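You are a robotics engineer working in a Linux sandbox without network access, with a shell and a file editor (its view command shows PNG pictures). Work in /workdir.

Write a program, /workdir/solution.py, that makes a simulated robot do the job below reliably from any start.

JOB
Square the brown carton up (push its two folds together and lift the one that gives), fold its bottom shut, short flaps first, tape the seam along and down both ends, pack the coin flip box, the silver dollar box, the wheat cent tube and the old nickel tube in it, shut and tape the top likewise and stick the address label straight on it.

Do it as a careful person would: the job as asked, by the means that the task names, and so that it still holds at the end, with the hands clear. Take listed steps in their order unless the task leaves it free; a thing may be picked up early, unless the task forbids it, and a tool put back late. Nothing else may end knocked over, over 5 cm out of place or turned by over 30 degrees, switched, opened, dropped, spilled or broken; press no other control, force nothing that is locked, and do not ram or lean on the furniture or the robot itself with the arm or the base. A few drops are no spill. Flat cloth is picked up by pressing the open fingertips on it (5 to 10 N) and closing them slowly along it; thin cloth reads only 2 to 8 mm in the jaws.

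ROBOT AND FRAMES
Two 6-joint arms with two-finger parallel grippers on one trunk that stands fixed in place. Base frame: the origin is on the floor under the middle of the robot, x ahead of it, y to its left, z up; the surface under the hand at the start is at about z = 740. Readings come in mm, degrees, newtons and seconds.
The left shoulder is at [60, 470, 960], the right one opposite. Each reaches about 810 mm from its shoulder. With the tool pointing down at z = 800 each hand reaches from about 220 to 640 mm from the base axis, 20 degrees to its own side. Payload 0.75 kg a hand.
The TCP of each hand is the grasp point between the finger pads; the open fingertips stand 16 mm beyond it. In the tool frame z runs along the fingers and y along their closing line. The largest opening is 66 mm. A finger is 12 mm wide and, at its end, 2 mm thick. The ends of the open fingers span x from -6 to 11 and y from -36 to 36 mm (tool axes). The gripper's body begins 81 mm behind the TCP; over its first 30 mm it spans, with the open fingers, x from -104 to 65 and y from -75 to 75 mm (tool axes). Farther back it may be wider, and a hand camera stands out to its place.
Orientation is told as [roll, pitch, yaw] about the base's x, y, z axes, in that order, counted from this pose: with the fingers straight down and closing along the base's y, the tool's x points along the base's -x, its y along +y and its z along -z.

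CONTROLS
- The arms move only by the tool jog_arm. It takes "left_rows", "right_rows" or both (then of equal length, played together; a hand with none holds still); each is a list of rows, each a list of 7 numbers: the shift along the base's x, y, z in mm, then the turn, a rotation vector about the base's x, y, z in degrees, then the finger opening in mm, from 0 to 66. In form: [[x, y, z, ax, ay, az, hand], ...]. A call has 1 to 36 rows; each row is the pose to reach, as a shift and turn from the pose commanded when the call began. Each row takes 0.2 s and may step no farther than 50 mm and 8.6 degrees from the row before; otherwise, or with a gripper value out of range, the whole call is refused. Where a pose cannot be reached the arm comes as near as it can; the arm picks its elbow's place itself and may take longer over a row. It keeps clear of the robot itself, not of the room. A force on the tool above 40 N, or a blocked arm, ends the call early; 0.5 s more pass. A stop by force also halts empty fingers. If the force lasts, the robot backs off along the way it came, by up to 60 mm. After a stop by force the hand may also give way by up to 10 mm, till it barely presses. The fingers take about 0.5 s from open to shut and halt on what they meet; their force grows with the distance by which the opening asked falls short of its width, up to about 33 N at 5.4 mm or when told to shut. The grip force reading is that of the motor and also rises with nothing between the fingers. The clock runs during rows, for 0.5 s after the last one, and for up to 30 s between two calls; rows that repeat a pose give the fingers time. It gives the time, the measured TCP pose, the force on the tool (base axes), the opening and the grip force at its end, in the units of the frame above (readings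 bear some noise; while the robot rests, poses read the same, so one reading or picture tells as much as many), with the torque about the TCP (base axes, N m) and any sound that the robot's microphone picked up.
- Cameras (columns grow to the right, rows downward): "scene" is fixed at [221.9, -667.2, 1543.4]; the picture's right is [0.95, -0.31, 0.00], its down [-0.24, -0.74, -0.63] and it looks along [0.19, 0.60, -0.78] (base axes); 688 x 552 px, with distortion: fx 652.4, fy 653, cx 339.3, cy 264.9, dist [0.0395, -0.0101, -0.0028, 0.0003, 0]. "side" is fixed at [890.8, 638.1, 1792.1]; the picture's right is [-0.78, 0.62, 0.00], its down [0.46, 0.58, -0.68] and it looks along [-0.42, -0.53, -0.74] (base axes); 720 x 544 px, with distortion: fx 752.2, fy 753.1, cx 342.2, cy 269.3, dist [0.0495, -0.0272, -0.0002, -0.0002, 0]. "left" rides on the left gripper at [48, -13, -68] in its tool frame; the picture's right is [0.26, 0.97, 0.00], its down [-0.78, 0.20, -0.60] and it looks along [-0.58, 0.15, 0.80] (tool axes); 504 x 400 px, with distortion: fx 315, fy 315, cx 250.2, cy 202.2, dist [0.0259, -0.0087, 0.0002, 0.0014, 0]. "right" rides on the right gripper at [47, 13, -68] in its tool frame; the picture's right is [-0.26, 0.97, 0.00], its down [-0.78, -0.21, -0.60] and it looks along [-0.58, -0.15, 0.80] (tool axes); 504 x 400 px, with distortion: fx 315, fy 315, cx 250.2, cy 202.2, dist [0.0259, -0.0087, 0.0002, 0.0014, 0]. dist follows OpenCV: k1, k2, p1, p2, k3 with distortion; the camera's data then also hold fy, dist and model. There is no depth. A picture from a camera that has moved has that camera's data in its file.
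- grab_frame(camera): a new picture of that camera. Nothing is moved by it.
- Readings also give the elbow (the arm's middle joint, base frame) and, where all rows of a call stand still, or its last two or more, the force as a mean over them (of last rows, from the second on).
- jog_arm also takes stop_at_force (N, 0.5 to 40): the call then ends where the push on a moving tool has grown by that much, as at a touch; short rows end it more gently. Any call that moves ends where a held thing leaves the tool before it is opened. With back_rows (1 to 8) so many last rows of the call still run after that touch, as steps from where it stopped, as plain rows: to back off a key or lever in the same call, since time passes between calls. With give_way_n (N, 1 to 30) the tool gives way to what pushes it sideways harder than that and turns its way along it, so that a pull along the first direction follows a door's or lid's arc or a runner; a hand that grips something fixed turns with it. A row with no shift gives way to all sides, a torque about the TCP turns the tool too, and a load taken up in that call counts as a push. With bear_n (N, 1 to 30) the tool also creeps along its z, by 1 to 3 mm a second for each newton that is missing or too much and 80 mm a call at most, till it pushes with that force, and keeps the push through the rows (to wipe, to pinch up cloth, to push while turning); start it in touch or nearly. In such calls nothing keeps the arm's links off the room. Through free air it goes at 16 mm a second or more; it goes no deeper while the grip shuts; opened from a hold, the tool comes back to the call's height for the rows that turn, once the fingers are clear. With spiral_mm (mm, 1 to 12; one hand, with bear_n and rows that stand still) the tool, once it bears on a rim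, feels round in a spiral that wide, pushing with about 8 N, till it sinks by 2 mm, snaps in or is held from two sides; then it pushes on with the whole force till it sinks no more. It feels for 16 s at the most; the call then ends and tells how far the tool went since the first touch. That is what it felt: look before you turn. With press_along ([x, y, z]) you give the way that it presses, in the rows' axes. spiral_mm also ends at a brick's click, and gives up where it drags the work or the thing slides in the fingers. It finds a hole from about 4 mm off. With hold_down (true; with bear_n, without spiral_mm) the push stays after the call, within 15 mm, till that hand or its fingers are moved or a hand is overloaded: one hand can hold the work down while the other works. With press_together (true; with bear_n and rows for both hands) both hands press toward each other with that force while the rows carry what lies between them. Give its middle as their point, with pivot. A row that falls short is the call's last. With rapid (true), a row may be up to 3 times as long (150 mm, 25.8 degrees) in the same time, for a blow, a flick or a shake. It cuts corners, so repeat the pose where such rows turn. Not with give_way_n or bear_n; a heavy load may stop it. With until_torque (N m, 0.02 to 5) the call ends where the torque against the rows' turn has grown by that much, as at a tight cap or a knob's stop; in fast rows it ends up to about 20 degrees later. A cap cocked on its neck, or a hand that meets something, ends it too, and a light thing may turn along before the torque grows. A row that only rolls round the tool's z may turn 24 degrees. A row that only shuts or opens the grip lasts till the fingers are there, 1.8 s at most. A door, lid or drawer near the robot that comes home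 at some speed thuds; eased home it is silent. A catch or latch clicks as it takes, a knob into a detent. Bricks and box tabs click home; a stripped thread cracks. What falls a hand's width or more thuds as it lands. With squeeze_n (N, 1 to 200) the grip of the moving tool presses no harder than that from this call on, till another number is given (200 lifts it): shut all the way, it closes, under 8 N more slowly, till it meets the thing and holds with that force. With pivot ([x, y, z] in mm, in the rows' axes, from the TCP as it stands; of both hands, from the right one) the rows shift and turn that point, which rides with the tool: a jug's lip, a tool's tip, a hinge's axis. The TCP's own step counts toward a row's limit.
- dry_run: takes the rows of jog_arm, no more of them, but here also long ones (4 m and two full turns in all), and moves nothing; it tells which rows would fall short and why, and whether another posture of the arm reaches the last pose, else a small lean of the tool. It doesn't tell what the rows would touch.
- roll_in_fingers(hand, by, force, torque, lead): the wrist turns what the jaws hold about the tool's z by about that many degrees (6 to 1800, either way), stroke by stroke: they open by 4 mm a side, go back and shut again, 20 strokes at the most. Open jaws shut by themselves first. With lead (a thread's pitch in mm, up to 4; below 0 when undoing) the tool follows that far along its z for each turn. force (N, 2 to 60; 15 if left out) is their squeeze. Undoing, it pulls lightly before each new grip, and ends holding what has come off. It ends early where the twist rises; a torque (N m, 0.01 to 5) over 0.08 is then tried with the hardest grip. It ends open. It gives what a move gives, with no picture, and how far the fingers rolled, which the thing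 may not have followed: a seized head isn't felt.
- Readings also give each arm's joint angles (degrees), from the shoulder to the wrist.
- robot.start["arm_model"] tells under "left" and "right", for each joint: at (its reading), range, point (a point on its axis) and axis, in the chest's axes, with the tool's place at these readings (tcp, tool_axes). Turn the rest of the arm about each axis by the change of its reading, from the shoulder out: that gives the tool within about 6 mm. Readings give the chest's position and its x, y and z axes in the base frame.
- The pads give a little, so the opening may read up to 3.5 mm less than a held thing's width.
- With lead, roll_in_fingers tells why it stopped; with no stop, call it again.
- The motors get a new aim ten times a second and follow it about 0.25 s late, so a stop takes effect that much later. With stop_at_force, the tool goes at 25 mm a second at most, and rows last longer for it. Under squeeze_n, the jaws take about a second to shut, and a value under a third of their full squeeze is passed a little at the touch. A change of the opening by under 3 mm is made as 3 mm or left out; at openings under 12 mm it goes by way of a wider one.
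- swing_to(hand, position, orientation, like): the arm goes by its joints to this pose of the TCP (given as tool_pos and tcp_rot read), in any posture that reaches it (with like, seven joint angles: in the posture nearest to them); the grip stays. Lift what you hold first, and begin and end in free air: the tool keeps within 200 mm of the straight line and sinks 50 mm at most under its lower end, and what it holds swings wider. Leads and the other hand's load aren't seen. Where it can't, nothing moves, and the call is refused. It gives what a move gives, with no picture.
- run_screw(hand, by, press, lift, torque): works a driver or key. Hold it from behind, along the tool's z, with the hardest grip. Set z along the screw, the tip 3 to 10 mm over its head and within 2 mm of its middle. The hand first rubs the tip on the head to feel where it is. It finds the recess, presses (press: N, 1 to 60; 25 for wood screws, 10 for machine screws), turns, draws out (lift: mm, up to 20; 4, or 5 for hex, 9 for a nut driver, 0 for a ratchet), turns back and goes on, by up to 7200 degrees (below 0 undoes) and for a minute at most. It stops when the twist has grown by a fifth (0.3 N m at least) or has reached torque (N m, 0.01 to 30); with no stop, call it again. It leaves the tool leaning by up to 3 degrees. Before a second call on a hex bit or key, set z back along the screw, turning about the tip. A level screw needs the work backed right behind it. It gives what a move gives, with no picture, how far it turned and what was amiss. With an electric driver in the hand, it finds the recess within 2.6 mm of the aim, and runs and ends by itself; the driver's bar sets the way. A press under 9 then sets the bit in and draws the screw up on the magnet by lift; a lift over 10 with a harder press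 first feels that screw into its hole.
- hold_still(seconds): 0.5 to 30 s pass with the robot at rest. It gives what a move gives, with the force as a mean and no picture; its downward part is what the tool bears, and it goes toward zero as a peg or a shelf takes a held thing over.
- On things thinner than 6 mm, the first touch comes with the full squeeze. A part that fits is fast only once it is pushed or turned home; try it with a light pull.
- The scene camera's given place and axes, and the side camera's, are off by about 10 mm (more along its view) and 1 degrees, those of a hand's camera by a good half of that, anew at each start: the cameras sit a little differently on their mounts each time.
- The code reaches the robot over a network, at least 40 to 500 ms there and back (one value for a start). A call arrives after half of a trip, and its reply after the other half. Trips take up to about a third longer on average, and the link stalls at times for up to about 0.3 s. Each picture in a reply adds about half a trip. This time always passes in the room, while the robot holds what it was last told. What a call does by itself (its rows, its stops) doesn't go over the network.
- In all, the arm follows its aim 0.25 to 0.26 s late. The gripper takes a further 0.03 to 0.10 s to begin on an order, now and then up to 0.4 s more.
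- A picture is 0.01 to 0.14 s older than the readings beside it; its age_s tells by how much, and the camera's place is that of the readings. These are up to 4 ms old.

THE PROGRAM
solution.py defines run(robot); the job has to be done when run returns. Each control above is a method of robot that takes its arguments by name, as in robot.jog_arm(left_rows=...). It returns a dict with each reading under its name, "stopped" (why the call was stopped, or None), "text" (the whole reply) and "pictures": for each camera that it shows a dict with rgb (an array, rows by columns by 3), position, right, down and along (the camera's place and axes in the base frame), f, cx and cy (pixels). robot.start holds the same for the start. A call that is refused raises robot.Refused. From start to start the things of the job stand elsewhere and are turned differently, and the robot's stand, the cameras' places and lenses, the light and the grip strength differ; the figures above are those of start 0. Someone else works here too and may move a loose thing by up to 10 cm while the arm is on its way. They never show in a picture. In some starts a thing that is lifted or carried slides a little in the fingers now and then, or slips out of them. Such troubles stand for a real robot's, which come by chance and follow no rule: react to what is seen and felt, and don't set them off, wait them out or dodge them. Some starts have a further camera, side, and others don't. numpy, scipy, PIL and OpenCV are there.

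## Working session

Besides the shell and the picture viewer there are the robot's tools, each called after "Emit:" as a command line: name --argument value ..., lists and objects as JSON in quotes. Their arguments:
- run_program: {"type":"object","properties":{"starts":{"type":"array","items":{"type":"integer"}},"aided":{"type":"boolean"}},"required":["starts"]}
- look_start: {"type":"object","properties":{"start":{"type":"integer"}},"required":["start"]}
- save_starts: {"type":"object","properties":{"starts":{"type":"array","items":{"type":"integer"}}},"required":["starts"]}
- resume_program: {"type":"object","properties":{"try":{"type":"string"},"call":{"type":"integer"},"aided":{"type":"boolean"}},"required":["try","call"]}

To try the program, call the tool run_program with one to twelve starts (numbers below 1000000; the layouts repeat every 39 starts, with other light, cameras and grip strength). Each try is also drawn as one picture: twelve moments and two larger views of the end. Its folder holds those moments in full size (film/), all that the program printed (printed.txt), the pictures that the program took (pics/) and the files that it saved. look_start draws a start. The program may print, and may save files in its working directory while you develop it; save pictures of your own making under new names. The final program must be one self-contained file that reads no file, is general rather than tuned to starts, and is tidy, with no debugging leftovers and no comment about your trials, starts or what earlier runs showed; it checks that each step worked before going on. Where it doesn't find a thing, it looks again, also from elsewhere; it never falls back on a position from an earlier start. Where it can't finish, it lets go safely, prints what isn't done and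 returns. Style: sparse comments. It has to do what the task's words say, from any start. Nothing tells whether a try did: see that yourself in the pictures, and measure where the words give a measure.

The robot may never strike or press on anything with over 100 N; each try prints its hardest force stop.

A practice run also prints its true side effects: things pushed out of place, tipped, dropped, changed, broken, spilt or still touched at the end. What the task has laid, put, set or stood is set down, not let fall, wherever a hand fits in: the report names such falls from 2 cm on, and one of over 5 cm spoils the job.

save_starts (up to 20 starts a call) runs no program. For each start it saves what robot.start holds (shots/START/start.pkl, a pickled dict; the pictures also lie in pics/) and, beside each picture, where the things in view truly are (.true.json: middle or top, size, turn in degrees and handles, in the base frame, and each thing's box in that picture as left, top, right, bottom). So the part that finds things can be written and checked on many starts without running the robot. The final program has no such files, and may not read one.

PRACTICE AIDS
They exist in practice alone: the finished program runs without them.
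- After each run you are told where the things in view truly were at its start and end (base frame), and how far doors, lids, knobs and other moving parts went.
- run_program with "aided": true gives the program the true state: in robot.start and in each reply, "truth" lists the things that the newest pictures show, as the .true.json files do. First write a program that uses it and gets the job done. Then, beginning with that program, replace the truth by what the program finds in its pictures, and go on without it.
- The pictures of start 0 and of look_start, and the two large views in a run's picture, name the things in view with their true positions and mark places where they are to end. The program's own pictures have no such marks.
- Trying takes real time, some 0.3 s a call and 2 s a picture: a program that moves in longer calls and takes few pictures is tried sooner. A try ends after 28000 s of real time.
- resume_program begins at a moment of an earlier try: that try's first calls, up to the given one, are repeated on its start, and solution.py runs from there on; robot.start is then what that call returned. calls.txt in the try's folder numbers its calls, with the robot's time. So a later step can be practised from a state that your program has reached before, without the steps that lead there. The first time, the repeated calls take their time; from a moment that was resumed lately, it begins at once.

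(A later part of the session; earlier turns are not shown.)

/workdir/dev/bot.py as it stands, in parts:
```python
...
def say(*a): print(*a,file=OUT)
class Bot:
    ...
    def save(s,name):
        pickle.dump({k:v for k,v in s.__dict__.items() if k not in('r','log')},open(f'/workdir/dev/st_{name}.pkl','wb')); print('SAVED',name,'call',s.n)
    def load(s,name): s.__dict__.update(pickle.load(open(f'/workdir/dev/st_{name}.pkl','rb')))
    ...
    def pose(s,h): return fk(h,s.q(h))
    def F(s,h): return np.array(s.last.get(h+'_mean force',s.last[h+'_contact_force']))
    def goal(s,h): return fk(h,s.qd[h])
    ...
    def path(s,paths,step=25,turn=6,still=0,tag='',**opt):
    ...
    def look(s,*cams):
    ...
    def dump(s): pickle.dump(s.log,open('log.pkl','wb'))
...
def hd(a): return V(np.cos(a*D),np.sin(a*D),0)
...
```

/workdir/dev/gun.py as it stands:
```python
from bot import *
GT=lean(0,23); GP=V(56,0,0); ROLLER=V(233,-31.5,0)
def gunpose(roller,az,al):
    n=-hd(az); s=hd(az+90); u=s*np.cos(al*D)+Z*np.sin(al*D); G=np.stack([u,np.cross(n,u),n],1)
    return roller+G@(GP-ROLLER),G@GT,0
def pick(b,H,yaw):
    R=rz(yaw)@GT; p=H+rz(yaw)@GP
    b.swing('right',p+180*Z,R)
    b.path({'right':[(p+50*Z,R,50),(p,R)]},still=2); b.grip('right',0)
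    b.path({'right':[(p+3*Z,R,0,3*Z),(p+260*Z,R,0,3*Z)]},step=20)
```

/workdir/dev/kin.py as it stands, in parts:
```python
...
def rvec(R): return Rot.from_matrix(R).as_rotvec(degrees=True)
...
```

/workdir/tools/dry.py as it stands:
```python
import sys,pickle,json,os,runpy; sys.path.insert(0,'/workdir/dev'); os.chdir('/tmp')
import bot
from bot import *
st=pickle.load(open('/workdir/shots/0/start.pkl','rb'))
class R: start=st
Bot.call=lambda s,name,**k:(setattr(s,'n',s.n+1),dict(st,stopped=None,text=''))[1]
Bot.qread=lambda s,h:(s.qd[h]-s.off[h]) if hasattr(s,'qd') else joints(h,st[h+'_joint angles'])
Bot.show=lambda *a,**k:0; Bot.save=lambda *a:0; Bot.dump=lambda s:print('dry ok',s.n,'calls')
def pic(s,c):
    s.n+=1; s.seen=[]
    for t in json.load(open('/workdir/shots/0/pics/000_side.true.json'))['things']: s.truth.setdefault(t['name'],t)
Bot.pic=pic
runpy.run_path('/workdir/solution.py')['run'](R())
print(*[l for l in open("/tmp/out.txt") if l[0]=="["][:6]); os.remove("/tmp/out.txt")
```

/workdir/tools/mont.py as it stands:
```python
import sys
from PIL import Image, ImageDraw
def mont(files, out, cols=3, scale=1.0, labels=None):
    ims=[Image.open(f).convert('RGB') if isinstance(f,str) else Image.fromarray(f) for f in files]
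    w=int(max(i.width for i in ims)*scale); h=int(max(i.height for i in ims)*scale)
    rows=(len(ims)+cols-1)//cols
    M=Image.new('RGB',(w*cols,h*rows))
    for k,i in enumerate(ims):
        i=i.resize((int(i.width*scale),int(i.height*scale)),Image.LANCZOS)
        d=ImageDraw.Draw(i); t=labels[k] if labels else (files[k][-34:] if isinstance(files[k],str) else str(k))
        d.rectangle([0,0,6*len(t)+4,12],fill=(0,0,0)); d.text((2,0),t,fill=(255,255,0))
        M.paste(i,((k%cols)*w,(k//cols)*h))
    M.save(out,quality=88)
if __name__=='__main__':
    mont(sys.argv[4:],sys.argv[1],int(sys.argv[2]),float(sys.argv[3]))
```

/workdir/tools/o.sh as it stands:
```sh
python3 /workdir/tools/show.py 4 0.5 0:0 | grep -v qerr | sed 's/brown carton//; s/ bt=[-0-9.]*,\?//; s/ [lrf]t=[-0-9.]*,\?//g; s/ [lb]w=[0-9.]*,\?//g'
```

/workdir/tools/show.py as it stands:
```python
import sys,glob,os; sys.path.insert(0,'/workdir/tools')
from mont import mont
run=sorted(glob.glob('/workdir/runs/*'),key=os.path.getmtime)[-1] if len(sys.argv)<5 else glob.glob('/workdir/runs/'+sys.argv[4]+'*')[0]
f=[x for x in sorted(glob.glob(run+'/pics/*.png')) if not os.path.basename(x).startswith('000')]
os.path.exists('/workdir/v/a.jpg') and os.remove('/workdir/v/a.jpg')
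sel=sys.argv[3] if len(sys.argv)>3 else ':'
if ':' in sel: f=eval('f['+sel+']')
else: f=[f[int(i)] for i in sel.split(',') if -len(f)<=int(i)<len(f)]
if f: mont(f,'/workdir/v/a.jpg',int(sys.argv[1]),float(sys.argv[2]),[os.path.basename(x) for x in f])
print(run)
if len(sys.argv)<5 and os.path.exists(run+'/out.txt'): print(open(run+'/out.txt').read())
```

Emit:
resume_program --try "042_start0" --call 179 --aided true

```text
start 0: the program ran to its end; ended at 290 s after 20 calls; force stops 0; side effects: swap carton back bottom is still touched; swap carton front bottom is still touched; tape gun is still touched; picture: runs/043_start0/film.png
truly, at the start (base frame, mm): brown carton middle [442.0, -169.0, 742.0], turned -94.0 degrees; coin flip box middle [390.0, 138.0, 768.0], turned -101.0 degrees; brown carton inside top [400.0, -166.0, 818.0], turned -94.0 degrees; silver dollar box middle [300.0, 156.0, 761.0], turned -101.0 degrees; wheat cent tube middle [376.0, 288.0, 762.0], turned -101.0 degrees; old nickel tube middle [364.0, 229.0, 762.0], turned -101.0 degrees; address label middle [564.0, 96.0, 815.0], turned -111.0 degrees; goods board middle [360.0, 207.0, 744.0], turned -101.0 degrees; brown carton left bottom flap middle [362.0, -129.0, 748.0], turned to 0.0 degrees (shut 90.0, open 0.0); brown carton front bottom flap middle [356.0, -164.0, 742.0], turned to 0.0 degrees (shut 90.0, open 0.0); brown carton left wall middle [444.0, -134.0, 748.0], turned to 2.0 degrees (shut 90.0, open 0.0); brown carton back bottom flap middle [347.0, -313.0, 751.0], turned to 0.0 degrees (shut 90.0, open 0.0); brown carton back wall middle [433.0, -319.0, 751.0], turned to 178.0 degrees (shut 90.0, open 0.0); label feeder middle [588.0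, 87.0, 777.0], turned -111.0 degrees; brown carton left top flap middle [526.0, -139.0, 748.0], turned to 0.0 degrees (shut 90.0, open 0.0); brown carton right bottom flap middle [348.0, -349.0, 744.0], turned to -0.0 degrees (shut 90.0, open 0.0)
truly, at the end (base frame, mm): brown carton middle [489.0, -116.0, 864.0], turned 122.0 degrees; coin flip box middle [390.0, 140.0, 768.0], turned -102.0 degrees; brown carton inside top [424.0, -157.0, 906.0], turned 122.0 degrees; silver dollar box middle [300.0, 156.0, 761.0], turned -101.0 degrees; wheat cent tube middle [376.0, 288.0, 762.0], turned -101.0 degrees; old nickel tube middle [364.0, 229.0, 762.0], turned -101.0 degrees; address label middle [564.0, 96.0, 815.0], turned -111.0 degrees; brown carton right bottom flap middle [382.0, -92.0, 905.0], turned to 94.0 degrees (shut 90.0, open 0.0); red tape gun middle [472.0, -211.0, 1047.0], turned 128.0 degrees; brown carton right wall middle [363.0, -59.0, 864.0], turned to 87.4 degrees (shut 90.0, open 0.0); brown carton front bottom flap middle [457.0, -136.0, 912.0], turned to 90.3 degrees (shut 90.0, open 0.0); brown carton back bottom flap middle [388.0, -171.0, 912.0], turned to 90.4 degrees (shut 90.0, open 0.0); brown carton back wall middle [355.0, -192.0, 864.0], turned to 92.6 degrees (shut 90.0, open 0.0); brown carton left bottom flap middle [462.0, -216.0, 908.0], turned to 91.0 degrees (shut 90.0, open 0.0); brown carton right top flap middle [363.0, -59.0, 781.0], turned to -0.0 degrees (shut 90.0, open 0.0); brown carton front top flap middle [490.0, -116.0, 778.0], turned to -1.5 degrees (shut 90.0, open 0.0)
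truly, parts that move: brown carton left bottom flap turns from 90 (shut) to 0 (open) degrees: 0 at the start, 0 to 93.9 on the way, 91 at the end; brown carton front bottom flap turns from 90 (shut) to 0 (open) degrees: 0 at the start, -1.4 to 90.3 on the way, 90.3 at the end; brown carton left wall turns from 90 (shut) to 0 (open) degrees: 2 at the start, 2 to 87.6 on the way, 87.4 at the end; brown carton back bottom flap turns from 90 (shut) to 0 (open) degrees: 0 at the start, -1.4 to 90.4 on the way, 90.4 at the end; brown carton back wall turns from 90 (shut) to 0 (open) degrees: 178 at the start, 92.4 to 178 on the way, 92.6 at the end; brown carton left top flap turns from 90 (shut) to 0 (open) degrees: 0 at the start, 0 to 0 on the way, 0 at the end; brown carton right bottom flap turns from 90 (shut) to 0 (open) degrees: -0 at the start, -0 to 94.1 on the way, 94 at the end; brown carton right wall turns from 90 (shut) to 0 (open) degrees: 87.4 at the start, 87.4 to 87.6 on the way, 87.4 at the end
SAVED k call 188
SAVED l call 199
```

```bash
cd /workdir; sh tools/o.sh; python3 tools/show.py 4 0.55 : >/dev/null
```

```text
/workdir/runs/043_start0
#185 t274.0  r p[ 576.1 -397.4 1001.4] e[ 0.8  1.7 10.5] re[-0.8  0.8  0.7] F[ 0.2 -0.1 -1.9] w21.8 g32.6 
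#188 LOOK [489, -116, 864] y122 t90, bb=90, fb=90, lb=91, rb=94, rw=87, red tape gun[585, -386, 967] y122 t90 intool [ 62.1  -1.3 -12.8] [-22.7  15.5  25.2]
#189 t277.1  r p[ 557.8 -366.   997.9] e[0.6 4.4 7. ] re[-1.9  0.1  1.6] F[ 7.  -2.7 -6.2] w21.8 g33.0 
  q [ -5.1  12.9 112.2  94.   47.9  96.4]
#190 LOOK [489, -116, 864] y122 t90, bb=90, fb=90, lb=91, rb=94, rw=87, red tape gun[567, -355, 963] y123 t90 intool [ 62.6  -1.4 -13.9] [-23.   15.7  25.4]
#191 t280.0  r p[ 557.3 -361.4 1041.9] e[0.  8.9 5.9] re[-0.8  0.8  1.9] F[ 1.9 -0.8 -7.2] w21.8 g32.9 
  q [ -4.7   8.8 108.6  87.2  48.1 107.8]
#192 LOOK [489, -116, 864] y122 t90, bb=90, fb=90, lb=91, rb=94, rw=87, red tape gun[566, -350, 1007] y124 t90 intool [ 62.3  -1.5 -13.7] [-23.   15.9  25.3]
#193 t284.6  r p[ 520.  -306.2 1083.6] e[1.5 2.1 0.1] re[-0.8  2.4  0.4] F[ 6.6  0.5 -4.1] w21.8 g33.2 
  q [  7.7  -3.5 112.7  75.4  31.3 114.6]
#195 LOOK [489, -116, 864] y122 t90, bb=90, fb=90, lb=91, rb=94, rw=87, red tape gun[532, -304, 1048] y126 t89 intool [ 62.1  -0.5 -14.3] [-23.7  16.7  24. ]
#196 t289.8  r p[ 461.7 -212.1 1082.2] e[ 1.5  2.9 -1.4] re[-1.3  2.7  0.6] F[ 5.6  2.9 -3.7] w21.8 g32.7 
  q [ 27.6  -8.3 117.9  66.4  13.5 130.9]
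#199 LOOK [489, -116, 864] y122 t90, bb=90, fb=90, lb=91, rb=94, rw=87, red tape gun[472, -211, 1047] y128 t88 intool [ 61.4  -1.2 -16.3] [-24.   16.4  22.3]
```

View /workdir/v/a.jpg

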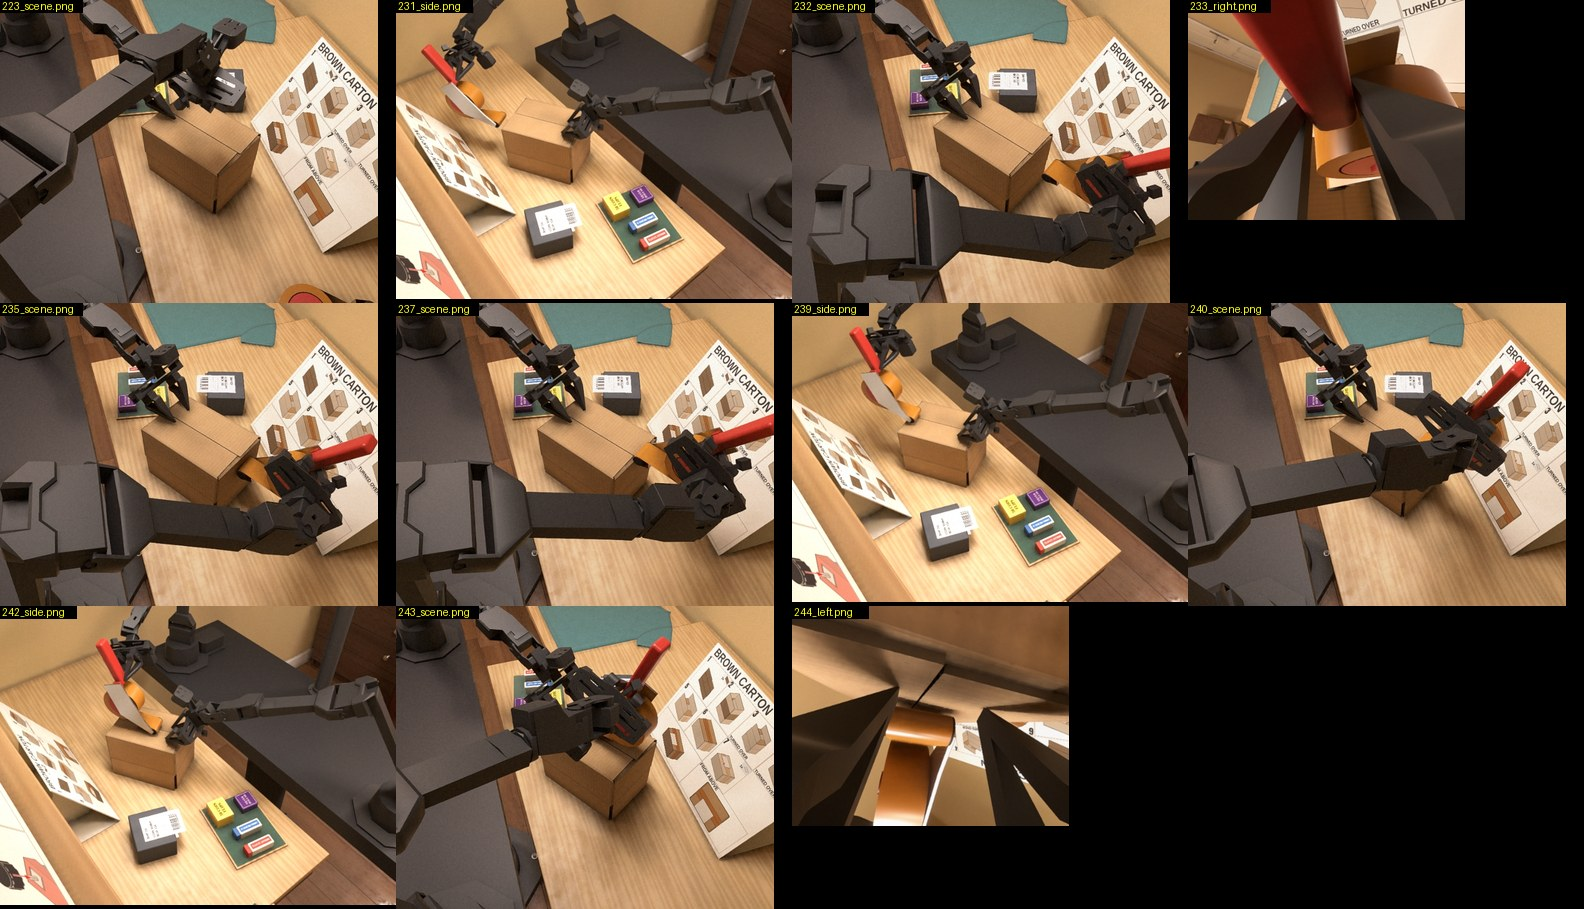

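```bash
cd /workdir; python3 - <<'E'
import cv2,numpy as np
d='/workdir/runs/043_start0/pics/'
def c(n,x,y,w,h,s): return cv2.resize(cv2.imread(d+n+'.png')[y:y+h,x:x+w],None,fx=s,fy=s,interpolation=cv2.INTER_CUBIC)
a=np.hstack([c('235_scene',370,220,160,140,3),c('237_scene',370,220,160,140,3),c('243_scene',370,220,160,140,3)])
b=np.hstack([c('239_side',140,120,160,140,3),c('242_side',170,140,160,140,3),c('244_left',110,80,240,210,2)])
cv2.imwrite('v/a.jpg',np.vstack([a,b]))
E
grep -h -i -v "^left_\|^right_" runs/043_start0/calls.txt | tail -22 | cut -c1-200
```

```text
178 254.3 s grab_frame
179 254.5 s grab_frame
180 257.8 s jog_arm
181 260.8 s jog_arm
182 262.2 s jog_arm
183 265.7 s jog_arm
184 272.3 s jog_arm
185 274.0 s jog_arm
186 274.1 s grab_frame
187 274.2 s grab_frame
188 274.4 s grab_frame
189 277.1 s jog_arm
190 277.3 s grab_frame
191 280.0 s jog_arm
192 280.1 s grab_frame
193 284.6 s jog_arm
194 284.7 s grab_frame
195 284.8 s grab_frame
196 289.8 s jog_arm
197 289.9 s grab_frame
198 290.0 s grab_frame
199 290.2 s grab_frame
```

View /workdir/v/a.jpg

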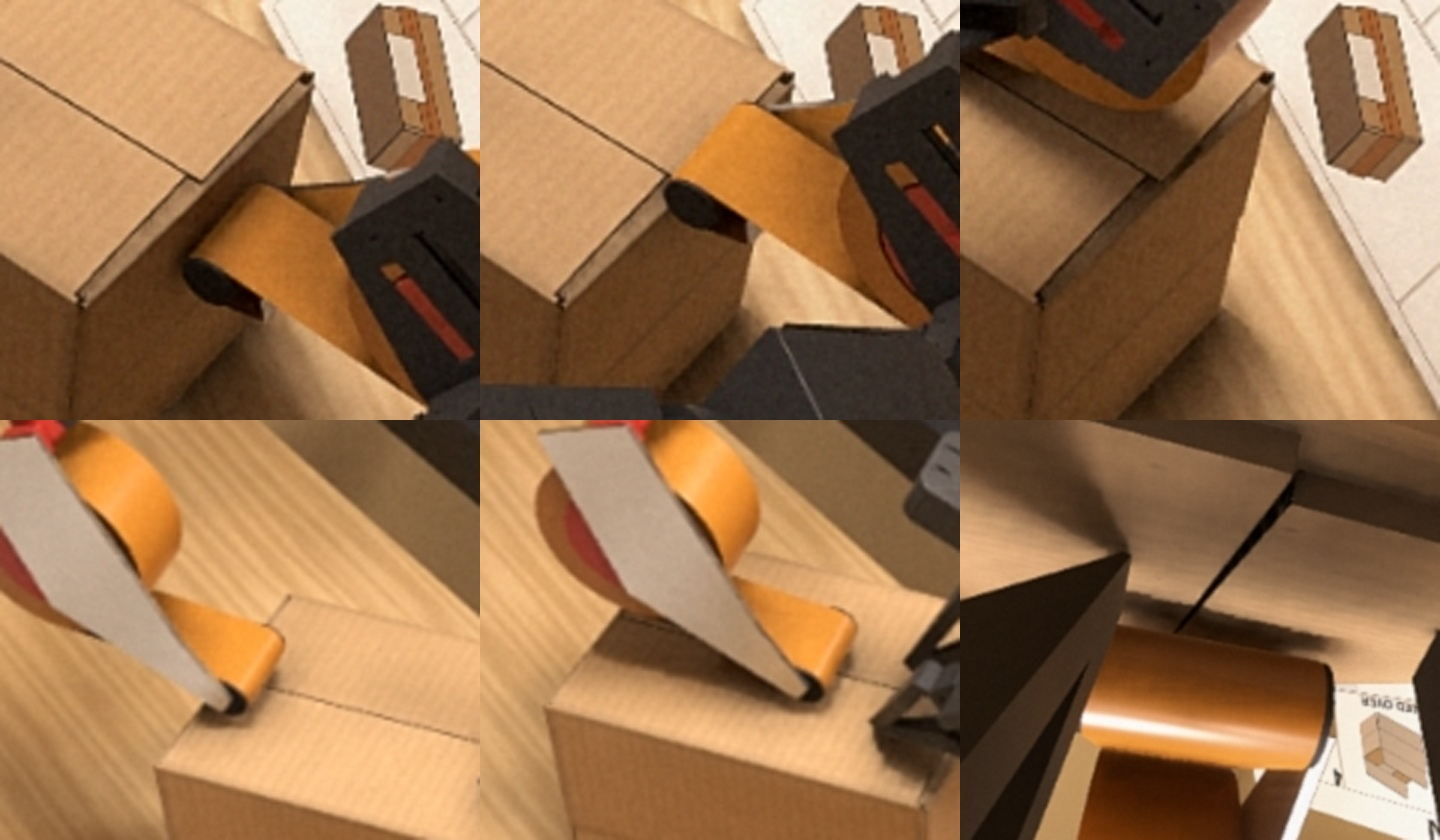

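```bash
cd /workdir; python3 - <<'E'
import pickle,glob
for r in('016_start0','043_start0'):
    L=[e for e in pickle.load(open(f'/workdir/runs/{r}/log.pkl','rb')) if e['kind']=='pic']
    for e in L:
        t=[t for t in e['truth'] or [] if 'gun' in t['name']]
        if t: print(r,{k:v for k,v in t[0].items() if k!='box'}); break
E
cat > solution.py <<'E'
import sys; sys.path.insert(0,'/workdir/dev')
from gun import *
def run(robot):
    b=Bot(robot,0); b.load('k'); b.last=robot.start; b.verbose=False
    e=hd(122); a=32; C=V(423,-155.5,914)-16*hd(a)
    def G(s,z,al,f=V(0,0,0)): return (*gunpose(C+s*e+z*Z,a,al),2*Z+f)
    def st(P,*cams):
        b.path({'right':P},step=6,turn=3,still=2); p,R=b.pose('right'); r=p+R@GT.T@(ROLLER-GP)-C
        say('roller',V(r@e,r@hd(a),r[2]),'F',b.F('right')@e,b.F('right')[2],'re',rvec(R@b.goal('right')[1].T)); cams and b.look(*cams)
    for f in(0,4,8,11): st([G(-126,-50,-55,f*e)])
    b.look('scene')
    st([G(-126,-10,-55,11*e)],'scene')
    st([G(-112-14*np.cos(t*D),14*np.sin(t*D),-55-t/6,9*(e*np.cos(t*D)-Z*np.sin(t*D))) for t in(0,22,45,68,90)]+[G(-90,14,-70,-9*Z)],'side','scene')
    st([G(20,14,-70,-9*Z)],'side','scene','left')
    b.save('l'); b.dump()
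E
python3 tools/dry.py
cat > /tmp/z.py <<'E'
import cv2,numpy as np,glob,os,sys
d=sorted(glob.glob('/workdir/runs/*'),key=os.path.getmtime)[-1]+'/pics/'
def c(n,x,y,w,h,s): return cv2.resize(cv2.imread(n)[y:y+h,x:x+w],None,fx=s,fy=s,interpolation=cv2.INTER_CUBIC)
sc=sorted(glob.glob(d+'*scene.png')); si=sorted(glob.glob(d+'*side.png')); le=sorted(glob.glob(d+'*left.png'))
a=np.hstack([c(f,370,220,160,140,2.5) for f in(sc[-4],sc[-3],sc[-1])])
b=np.hstack([c(si[-2],140,120,160,140,2.5),c(si[-1],170,140,160,140,2.5),c(le[-1],110,80,240,210,5/3)])
cv2.imwrite('/workdir/v/a.jpg',np.vstack([a,b]))
E
```

```text
016_start0 {'name': 'red tape gun', 'centre': [464.0, -579.0, 769.0], 'size': [307.0, 125.0, 58.0], 'yaw': 16.0, 'tilt': 0, 'foot_top_z': [740.0, 798.0], 'handles': [[379.0, -621.0, 769.0]]}
043_start0 {'name': 'red tape gun', 'centre': [585.0, -386.0, 967.0], 'size': [307.0, 125.0, 58.0], 'yaw': 122.0, 'tilt': 90, 'foot_top_z': [806.0, 1129.0], 'handles': [[606.0, -419.0, 1054.0]]}
dry ok 202 calls
```

Emit:
resume_program --try "043_start0" --call 188 --aided true

```text
start 0: the program ran to its end; ended at 294 s after 14 calls; force stops 0; side effects: swap carton back bottom is still touched; swap carton front bottom is still touched; tape gun is still touched; picture: runs/044_start0/film.png
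truly, at the start (base frame, mm): brown carton middle [442.0, -169.0, 742.0], turned -94.0 degrees; coin flip box middle [390.0, 138.0, 768.0], turned -101.0 degrees; brown carton inside top [400.0, -166.0, 818.0], turned -94.0 degrees; silver dollar box middle [300.0, 156.0, 761.0], turned -101.0 degrees; wheat cent tube middle [376.0, 288.0, 762.0], turned -101.0 degrees; old nickel tube middle [364.0, 229.0, 762.0], turned -101.0 degrees; address label middle [564.0, 96.0, 815.0], turned -111.0 degrees; goods board middle [360.0, 207.0, 744.0], turned -101.0 degrees; brown carton left bottom flap middle [362.0, -129.0, 748.0], turned to 0.0 degrees (shut 90.0, open 0.0); brown carton front bottom flap middle [356.0, -164.0, 742.0], turned to 0.0 degrees (shut 90.0, open 0.0); brown carton left wall middle [444.0, -134.0, 748.0], turned to 2.0 degrees (shut 90.0, open 0.0); brown carton back bottom flap middle [347.0, -313.0, 751.0], turned to 0.0 degrees (shut 90.0, open 0.0); brown carton back wall middle [433.0, -319.0, 751.0], turned to 178.0 degrees (shut 90.0, open 0.0); label feeder middle [588.0, 87.0, 777.0], turned -111.0 degrees; brown carton left top flap middle [526.0, -139.0, 748.0], turned to 0.0 degrees (shut 90.0, open 0.0); brown carton right bottom flap middle [348.0, -349.0, 744.0], turned to -0.0 degrees (shut 90.0, open 0.0)
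truly, at the end (base frame, mm): brown carton middle [490.0, -115.0, 864.0], turned 122.0 degrees; coin flip box middle [390.0, 140.0, 768.0], turned -102.0 degrees; brown carton inside top [425.0, -155.0, 906.0], turned 122.0 degrees; silver dollar box middle [300.0, 156.0, 761.0], turned -101.0 degrees; wheat cent tube middle [376.0, 288.0, 762.0], turned -101.0 degrees; old nickel tube middle [364.0, 229.0, 762.0], turned -101.0 degrees; address label middle [564.0, 96.0, 815.0], turned -111.0 degrees; brown carton right bottom flap middle [383.0, -91.0, 905.0], turned to 94.0 degrees (shut 90.0, open 0.0); red tape gun middle [454.0, -221.0, 1045.0], turned 128.0 degrees; brown carton right wall middle [365.0, -58.0, 864.0], turned to 87.6 degrees (shut 90.0, open 0.0); brown carton front bottom flap middle [458.0, -135.0, 912.0], turned to 90.4 degrees (shut 90.0, open 0.0); brown carton back bottom flap middle [389.0, -171.0, 912.0], turned to 90.4 degrees (shut 90.0, open 0.0); brown carton back wall middle [356.0, -191.0, 864.0], turned to 92.4 degrees (shut 90.0, open 0.0); brown carton left bottom flap middle [463.0, -215.0, 907.0], turned to 91.2 degrees (shut 90.0, open 0.0); brown carton right top flap middle [365.0, -58.0, 781.0], turned to -0.0 degrees (shut 90.0, open 0.0); brown carton front top flap middle [490.0, -115.0, 778.0], turned to -0.2 degrees (shut 90.0, open 0.0)
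truly, parts that move: brown carton left bottom flap turns from 90 (shut) to 0 (open) degrees: 0 at the start, 0 to 91.2 on the way, 91.2 at the end; brown carton front bottom flap turns from 90 (shut) to 0 (open) degrees: 0 at the start, 0 to 90.4 on the way, 90.4 at the end; brown carton left wall turns from 90 (shut) to 0 (open) degrees: 2 at the start, 2 to 87.4 on the way, 87.4 at the end; brown carton back bottom flap turns from 90 (shut) to 0 (open) degrees: 0 at the start, 0 to 90.4 on the way, 90.4 at the end; brown carton back wall turns from 90 (shut) to 0 (open) degrees: 178 at the start, 92.4 to 178 on the way, 92.4 at the end; brown carton left top flap turns from 90 (shut) to 0 (open) degrees: 0 at the start, 0 to 0 on the way, 0 at the end; brown carton right bottom flap turns from 90 (shut) to 0 (open) degrees: -0 at the start, -0 to 94.1 on the way, 94 at the end; brown carton right wall turns from 90 (shut) to 0 (open) degrees: 87.4 at the start, 87.4 to 87.6 on the way, 87.6 at the end
SAVED l call 202
```

```bash
cd /workdir; sh tools/o.sh; python3 /tmp/z.py
```

```text
/workdir/runs/044_start0
roller [-125.4   -3.5  -45.5] F -4.541629686207688 -6.1 re [-1.   1.5  0.9]
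roller [-125.3   -3.9  -47.7] F -5.723580100846022 -5.98 re [-1.7  0.4  1.6]
roller [-123.6   -4.6  -49.1] F -6.832422929826171 -6.03 re [-2.2  0.   2.3]
roller [-121.3   -5.3  -51. ] F -9.134718396680482 -6.24 re [-3.1 -0.7  3.4]
#193 LOOK [490, -116, 864] y122 t90, bb=90, fb=90, lb=91, rb=94, rw=87, red tape gun[551, -358, 961] y125 t90 intool [ 61.5  -2.9 -13.5] [-22.5  17.5  24.5]
roller [-120.7   -5.5  -17. ] F -5.700531336028542 -8.41 re [-3.9 -1.3  4.5]
#195 LOOK [490, -116, 864] y122 t90, bb=90, fb=90, lb=91, rb=94, rw=87, red tape gun[551, -355, 997] y126 t90 intool [ 61.9  -3.1 -13.4] [-22.7  17.7  24.2]
roller [-112.1   -9.6    5.1] F -7.73653787669517 -1.36 re [-3.2  1.6 -1.1]
#198 LOOK [490, -116, 864] y122 t90, bb=90, fb=90, lb=91, rb=94, rw=87, red tape gun[525, -333, 1042] y126 t88 intool [ 61.7  -2.9 -14.7] [-23.1  17.5  24.2]
roller [21.7 -9.8 13.3] F -0.8797634789879342 -1.42 re [-1.5  2.3  0.5]
#202 LOOK [490, -115, 864] y122 t90, bb=90, fb=90, lb=91, rb=94, rw=88, red tape gun[454, -221, 1045] y128 t88 intool [ 58.6   0.1 -14. ] [-26.8  16.3  23.1]
```

View /workdir/v/a.jpg

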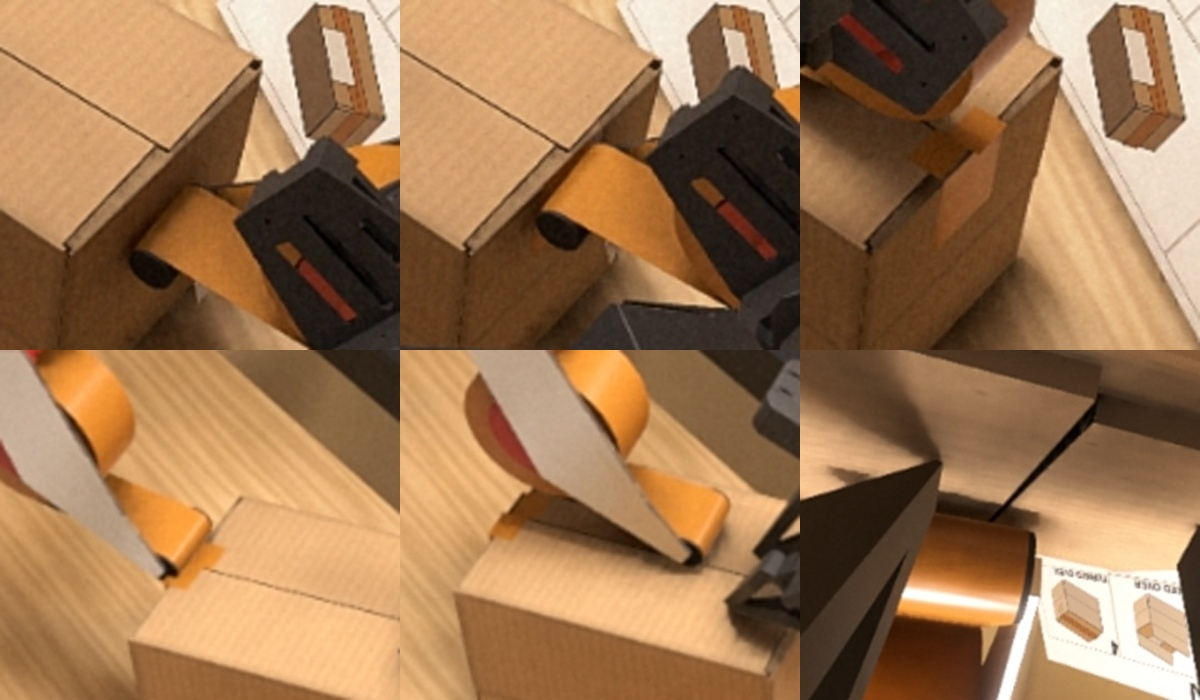

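```bash
cd /workdir; cat > solution.py <<'E'
import sys; sys.path.insert(0,'/workdir/dev')
from gun import *
def run(robot):
    b=Bot(robot,0); b.load('l'); b.last=robot.start; b.verbose=False
    e=hd(122); a=30; C=V(423,-155.5,914)-12*hd(a)
    def G(s,z,al,f=V(0,0,0)): return (*gunpose(C+s*e+z*Z,a,al),2*Z+f)
    def st(P,*cams):
        b.path({'right':P},step=6,turn=3,still=2); p,R=b.pose('right'); r=p+R@GT.T@(ROLLER-GP)-C
        say('roller',V(r@e,r@hd(a),r[2]),'F',V(b.F('right')@e,b.F('right')[2]),'re',rvec(R@b.goal('right')[1].T)); cams and b.look(*cams)
    for f in(0,9,14,20): st([G(20,14,-80,-f*Z)],'side','left')
    st([G(-40,14,-80,-20*Z)],'side','left')
    st([G(-95,14,-80,-20*Z)],'side','left')
    st([G(-20,14,-80,-20*Z)],'side','left')
    st([G(-20,50,-80)],'side','left')
    b.dump()
E
python3 tools/dry.py
cat > /tmp/z.py <<'E'
import cv2,numpy as np,glob,os,sys
d=sorted(glob.glob('/workdir/runs/*'),key=os.path.getmtime)[-1]+'/pics/'
def c(n,x,y,w,h,s): return cv2.resize(cv2.imread(n)[y:y+h,x:x+w],None,fx=s,fy=s,interpolation=cv2.INTER_CUBIC)
si=sorted(glob.glob(d+'*side.png'))[-8:]; le=sorted(glob.glob(d+'*left.png'))[-8:]
I=(1,3,4,5,7)
a=np.hstack([c(si[i],170,150,150,130,2) for i in I])
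b=np.hstack([c(le[i],110,80,240,208,1.25) for i in I])
cv2.imwrite('/workdir/v/a.jpg',np.vstack([a,b]))
E
```

```text
Traceback (most recent call last):
  File "/workdir/tools/dry.py", line 13, in <module>
    runpy.run_path('/workdir/solution.py')['run'](R())
    ~~~~~~~~~~~~~~~~~~~~~~~~~~~~~~~~~~~~~~~~~~~~~^^^^^
  File "/workdir/solution.py", line 10, in run
    for f in(0,9,14,20): st([G(20,14,-80,-f*Z)],'side','left')
                         ~~^^^^^^^^^^^^^^^^^^^^^^^^^^^^^^^^^^^
  File "/workdir/solution.py", line 8, in st
    b.path({'right':P},step=6,turn=3,still=2); p,R=b.pose('right'); r=p+R@GT.T@(ROLLER-GP)-C
    ~~~~~~^^^^^^^^^^^^^^^^^^^^^^^^^^^^^^^^^^^
  File "/workdir/dev/bot.py", line 54, in path
    if margin(q2)<0: raise RuntimeError(f'unreachable {h} {p} {torpy(R)} {q2}')
                     ^^^^^^^^^^^^^^^^^^^^^^^^^^^^^^^^^^^^^^^^^^^^^^^^^^^^^^^^^^
RuntimeError: unreachable right [ 442. -215. 1088.] [-37.4  61.8 177.3] [ 30.7 -12.6 122.7  73.2   7.4 122.1]
```

```bash
cd /workdir; sed -i 's/,-80/,-68/g' solution.py; python3 tools/dry.py
```

```text
dry ok 226 calls
```

Emit:
resume_program --try "044_start0" --call 202 --aided true

```text
start 0: the program ran to its end; ended at 315 s after 24 calls; force stops 0; side effects: swap carton back bottom is still touched; swap carton front bottom is still touched; tape gun is still touched; picture: runs/045_start0/film.png
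truly, at the start (base frame, mm): brown carton middle [442.0, -169.0, 742.0], turned -94.0 degrees; coin flip box middle [390.0, 138.0, 768.0], turned -101.0 degrees; brown carton inside top [400.0, -166.0, 818.0], turned -94.0 degrees; silver dollar box middle [300.0, 156.0, 761.0], turned -101.0 degrees; wheat cent tube middle [376.0, 288.0, 762.0], turned -101.0 degrees; old nickel tube middle [364.0, 229.0, 762.0], turned -101.0 degrees; address label middle [564.0, 96.0, 815.0], turned -111.0 degrees; goods board middle [360.0, 207.0, 744.0], turned -101.0 degrees; brown carton left bottom flap middle [362.0, -129.0, 748.0], turned to 0.0 degrees (shut 90.0, open 0.0); brown carton front bottom flap middle [356.0, -164.0, 742.0], turned to 0.0 degrees (shut 90.0, open 0.0); brown carton left wall middle [444.0, -134.0, 748.0], turned to 2.0 degrees (shut 90.0, open 0.0); brown carton back bottom flap middle [347.0, -313.0, 751.0], turned to 0.0 degrees (shut 90.0, open 0.0); brown carton back wall middle [433.0, -319.0, 751.0], turned to 178.0 degrees (shut 90.0, open 0.0); label feeder middle [588.0, 87.0, 777.0], turned -111.0 degrees; brown carton left top flap middle [526.0, -139.0, 748.0], turned to 0.0 degrees (shut 90.0, open 0.0); brown carton right bottom flap middle [348.0, -349.0, 744.0], turned to -0.0 degrees (shut 90.0, open 0.0)
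truly, at the end (base frame, mm): brown carton middle [490.0, -115.0, 864.0], turned 122.0 degrees; coin flip box middle [390.0, 140.0, 768.0], turned -102.0 degrees; brown carton inside top [425.0, -155.0, 906.0], turned 122.0 degrees; silver dollar box middle [300.0, 156.0, 761.0], turned -101.0 degrees; wheat cent tube middle [376.0, 288.0, 762.0], turned -101.0 degrees; old nickel tube middle [364.0, 229.0, 762.0], turned -101.0 degrees; address label middle [564.0, 96.0, 815.0], turned -111.0 degrees; brown carton right bottom flap middle [383.0, -91.0, 905.0], turned to 94.0 degrees (shut 90.0, open 0.0); red tape gun middle [484.0, -254.0, 1081.0], turned 121.0 degrees; brown carton right wall middle [365.0, -58.0, 864.0], turned to 87.6 degrees (shut 90.0, open 0.0); brown carton front bottom flap middle [458.0, -135.0, 912.0], turned to 90.4 degrees (shut 90.0, open 0.0); brown carton back bottom flap middle [389.0, -171.0, 912.0], turned to 90.4 degrees (shut 90.0, open 0.0); brown carton back wall middle [356.0, -191.0, 864.0], turned to 92.4 degrees (shut 90.0, open 0.0); brown carton left bottom flap middle [463.0, -215.0, 907.0], turned to 91.2 degrees (shut 90.0, open 0.0); brown carton right top flap middle [365.0, -58.0, 781.0], turned to -0.0 degrees (shut 90.0, open 0.0); brown carton front top flap middle [490.0, -115.0, 778.0], turned to -0.1 degrees (shut 90.0, open 0.0)
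truly, parts that move: brown carton left bottom flap turns from 90 (shut) to 0 (open) degrees: 0 at the start, 0 to 91.2 on the way, 91.2 at the end; brown carton front bottom flap turns from 90 (shut) to 0 (open) degrees: 0 at the start, 0 to 90.4 on the way, 90.4 at the end; brown carton left wall turns from 90 (shut) to 0 (open) degrees: 2 at the start, 2 to 2 on the way, 2 at the end; brown carton back bottom flap turns from 90 (shut) to 0 (open) degrees: 0 at the start, 0 to 90.4 on the way, 90.4 at the end; brown carton back wall turns from 90 (shut) to 0 (open) degrees: 178 at the start, 92.4 to 178 on the way, 92.4 at the end; brown carton left top flap turns from 90 (shut) to 0 (open) degrees: 0 at the start, 0 to 0 on the way, 0 at the end; brown carton right bottom flap turns from 90 (shut) to 0 (open) degrees: -0 at the start, -0 to 94.1 on the way, 94 at the end; brown carton right wall turns from 90 (shut) to 0 (open) degrees: 87.4 at the start, 87.4 to 87.6 on the way, 87.6 at the end
```

```bash
cd /workdir; sh tools/o.sh | sed 's/bb=.*red/red/'; python3 /tmp/z.py
```

```text
/workdir/runs/045_start0
roller [22.4 -5.9 19. ] F [-0.1 -1.9] re [-1.   1.3  0.8]
#205 LOOK [490, -115, 864] y122 t90, red tape gun[459, -222, 1048] y123 t89 intool [ 59.1   0.1 -14.5] [-26.4  16.7  23.3]
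roller [21.2 -7.9  8.6] F [-0.8 -0.6] re [-1.3  2.8  0.1]
#208 LOOK [490, -115, 864] y122 t90, red tape gun[459, -224, 1036] y126 t88 intool [ 58.8   0.4 -14.7] [-27.4  16.3  22.9]
roller [25.9 -8.9  8.9] F [-0.6  1.6] re [-0.1  4.3 -0.4]
#211 LOOK [490, -115, 864] y122 t90, red tape gun[458, -224, 1033] y126 t87 intool [ 58.7   0.7 -14.8] [-27.1  16.7  22.8]
roller [ 27.4 -10.2   6.6] F [-1.8  4.3] re [ 0.6  5.8 -1.5]
#214 LOOK [490, -115, 864] y122 t90, red tape gun[457, -225, 1028] y126 t86 intool [ 58.2   1.3 -15.4] [-27.6  15.9  23. ]
roller [-23.5 -11.5   5.6] F [2.4 0.6] re [ 1.2  6.5 -0.3]
#217 LOOK [490, -115, 864] y122 t90, red tape gun[486, -268, 1026] y126 t87 intool [ 59.1   1.1 -14.5] [-26.1  14.7  24.8]
roller [-77.8  -8.1   4.8] F [2.8 0.9] re [ 1.4  6.5 -0.4]
#220 LOOK [490, -115, 864] y122 t90, red tape gun[516, -314, 1025] y125 t87 intool [ 59.3   1.3 -14.3] [-26.   15.1  24.8]
roller [-12.9  -9.5   5.4] F [-2.6  2.2] re [ 0.6  5.4 -1. ]
#223 LOOK [490, -115, 864] y122 t90, red tape gun[479, -257, 1027] y124 t87 intool [ 58.3   1.6 -15. ] [-27.3  14.8  25. ]
roller [-18.4  -2.6  52.9] F [-0.4 -6.4] re [-0.8  1.9  0.5]
#226 LOOK [490, -115, 864] y122 t90, red tape gun[483, -255, 1081] y121 t90 intool [ 59.3   0.5 -14.7] [-26.6  15.7  24.1]
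```

View /workdir/v/a.jpg

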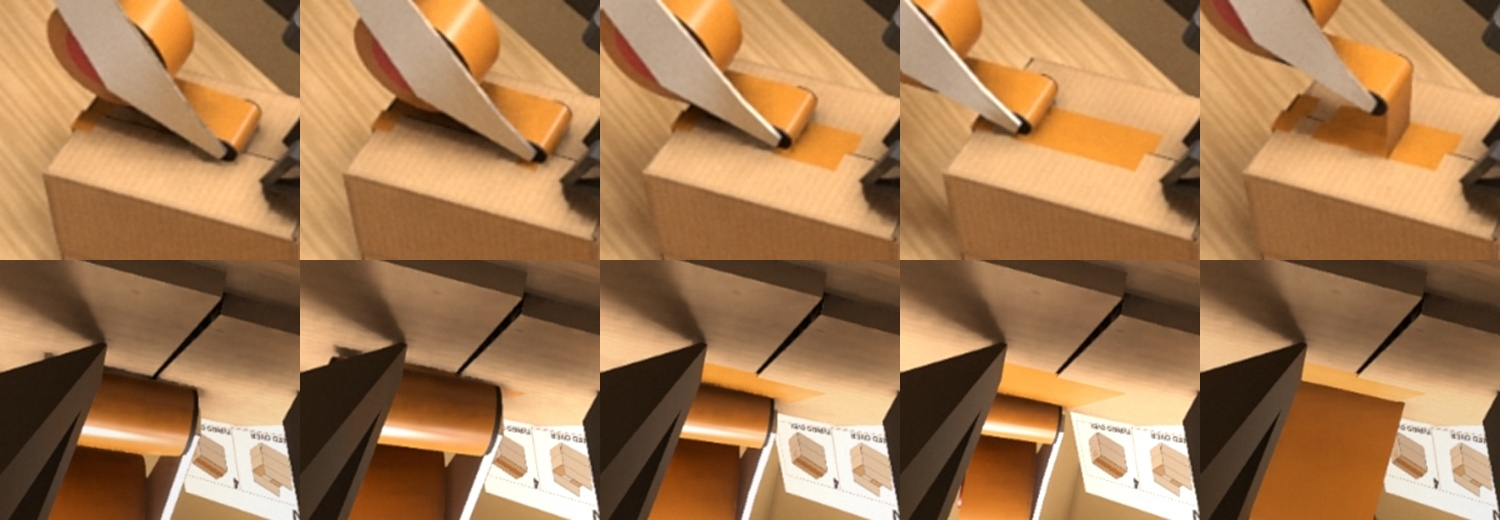

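```bash
cd /workdir; for r in 018 019 020; do echo == $r; tail -n +3 runs/${r}_start0/solution.py | cut -c1-260; grep -h "LOOK\|intool" runs/${r}_start0/out.txt runs/${r}_start0/printed.txt 2>/dev/null | sed 's/.*red tape gun//' | cut -c1-110 | head -24; done
```

```text
== 018
def run(robot):
    b=Bot(robot,0)
    u=hd(16); v=np.cross(Z,u); H=V(379,-621,769)
    R=lean(16,0,180); p=H+48*u; p[2]=760
    q=ik('right',V(*p[:2],950),R); say(q); b.jmove('right',q)
    b.path({'right':[(p+50*Z,R,50),(p,R)]},still=2)
    b.look('right'); b.grip('right',0); b.look('side')
    b.path({'right':[(p+20*Z,R,0)]},step=5,still=2); b.look('side')
    b.path({'right':[(p+220*Z,R,0)]},step=15,still=2); b.look('side','right')
    RO=V((233-48),31.5,-9)
    def gun(roller,az,al):
        n=hd(az); s=hd(az+90); uu=s*np.cos(al*D)+Z*np.sin(al*D); R=np.stack([uu,np.cross(n,uu),n],1)
        return roller-R@RO,R,0
    P=gun(V(480,-250,860),45,-60); q=ik('right',*P[:2]); say(P[0],q)
    b.jmove('right',q,still=2); b.look('side','scene','right')
    b.save('g')
    b.dump()
[464, -579, 769] y16 t0 intool [-47.2   0.2  -0.8] [ 46.1 -16.6  -1.9]
[463, -578, 769] y16 t0 intool [-47.1  -1.5  -0.9] [ 45.8 -18.   -2. ]
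[458, -576, 780] y16 t2 intool [-47.4  -0.4  -0.6] [ 46.1 -18.9  -1. ]
[462, -578, 981] y16 t2 intool [-47.1   0.3  -0.3] [ 45.5 -17.8  -1.3]
[601, -525, 947] y91 t58 intool [-48.2   1.8   1. ] [ 45.8 -14.8   1.1]
== 019
def run(robot):
    b=Bot(robot,0)
    u=hd(16); v=np.cross(Z,u); H=V(379,-621,769)
    R=lean(16,0,0); p=H+52*u; p[2]=760
    b.swing('right',V(*p[:2],950),R)
    b.path({'right':[(p+50*Z,R,50),(p,R)]},still=2)
    b.look('right'); b.grip('right',0); b.look('side')
    b.path({'right':[(p+20*Z,R,0)]},step=5,still=2); b.look('side')
    b.path({'right':[(p+260*Z,R,0)]},step=15,still=2); b.look('side','right')
    RO=V(-(233-52),-31.5,-9)
    def gun(roller,az,al):
        n=hd(az); s=hd(az+90); uu=s*np.cos(al*D)+Z*np.sin(al*D); R=np.stack([-uu,np.cross(n,-uu),n],1)
        return roller-R@RO,R,0
    P=gun(V(450,-290,830),70,-90); q=ik('right',*P[:2]); say(P[0],q)
    b.jmove('right',q,still=2); b.look('side','scene','right')
    RL=lean(-70,30)
    b.swing('left',V(400,-60,850),RL); b.path({'left':[(V(400,-90,770),RL,60),(V(400,-90,748+low(RL,60)),RL,60)]},still=1)
    b.path({'left':[(*b.goal('left'),60,-Z*12)]},still=2); b.look('side','left')
    b.save('g')
    b.dump()
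[464, -579, 769] y16 t0 intool [51.8  1.1 -7.9] [-41.6  17.7  -7.8]
[464, -578, 769] y16 t0 intool [51.6  1.1 -8.1] [-42.   18.6  -8. ]
[460, -576, 780] y17 t4 intool [ 50.5  -0.  -11.2] [-42.6  18.7  -5.4]
[465, -577, 1006] y18 t21 intool [ 43.4  -0.6 -25.3] [-44.2  18.3   7.2]
[502, -289, 967] y72 t112 intool [ 47.7   1.  -25.7] [-38.5  18.4  11. ]
[501, -289, 966] y73 t112 intool [ 47.9   0.3 -26. ] [-38.3  18.1  10.7]
== 020
def run(robot):
    b=Bot(robot,0); b.verbose=False
    def gun():
        b.pic('side'); return b.truth['red tape gun']
    b.swing('right',V(420,-600,950),lean(16,0))
    for spin,tilt,uu,z in((0,0,56,769),(0,18,58,765),(180,0,56,769),(180,25,58,766),(180,42,58,764),(180,42,56,772)):
        g=gun(); u=hd(g['yaw']); H=V(*g['handles'][0]); R=lean(g['yaw'],tilt,spin); p=H+uu*u; p[2]=z
        b.jmove('right',ik('right',p+120*Z,R))
        b.path({'right':[(p+50*Z,R,50),(p,R)]},still=2); b.grip('right',0,squeeze_n=200)
        b.path({'right':[(p+Z*3,R,0,Z*3),(p+50*Z,R,0,Z*3)]},step=10,still=4); o=[(b.last['right_finger_force'],gun()['tilt'])]
        for f in(29,25,21,17,13):
            if o[-1][1]>8: break
            b.path({'right':[(p+50*Z,R,0,Z*3)]},still=6,squeeze_n=f); o.append((b.last['right_finger_force'],gun()['tilt']))
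        say(spin,tilt,uu,z,o,b.last['right_width'])
        b.path({'right':[(p+Z,R,0)]},step=10,still=1); b.grip('right',50); b.rel('right',(0,0,120))
    b.dump()
```

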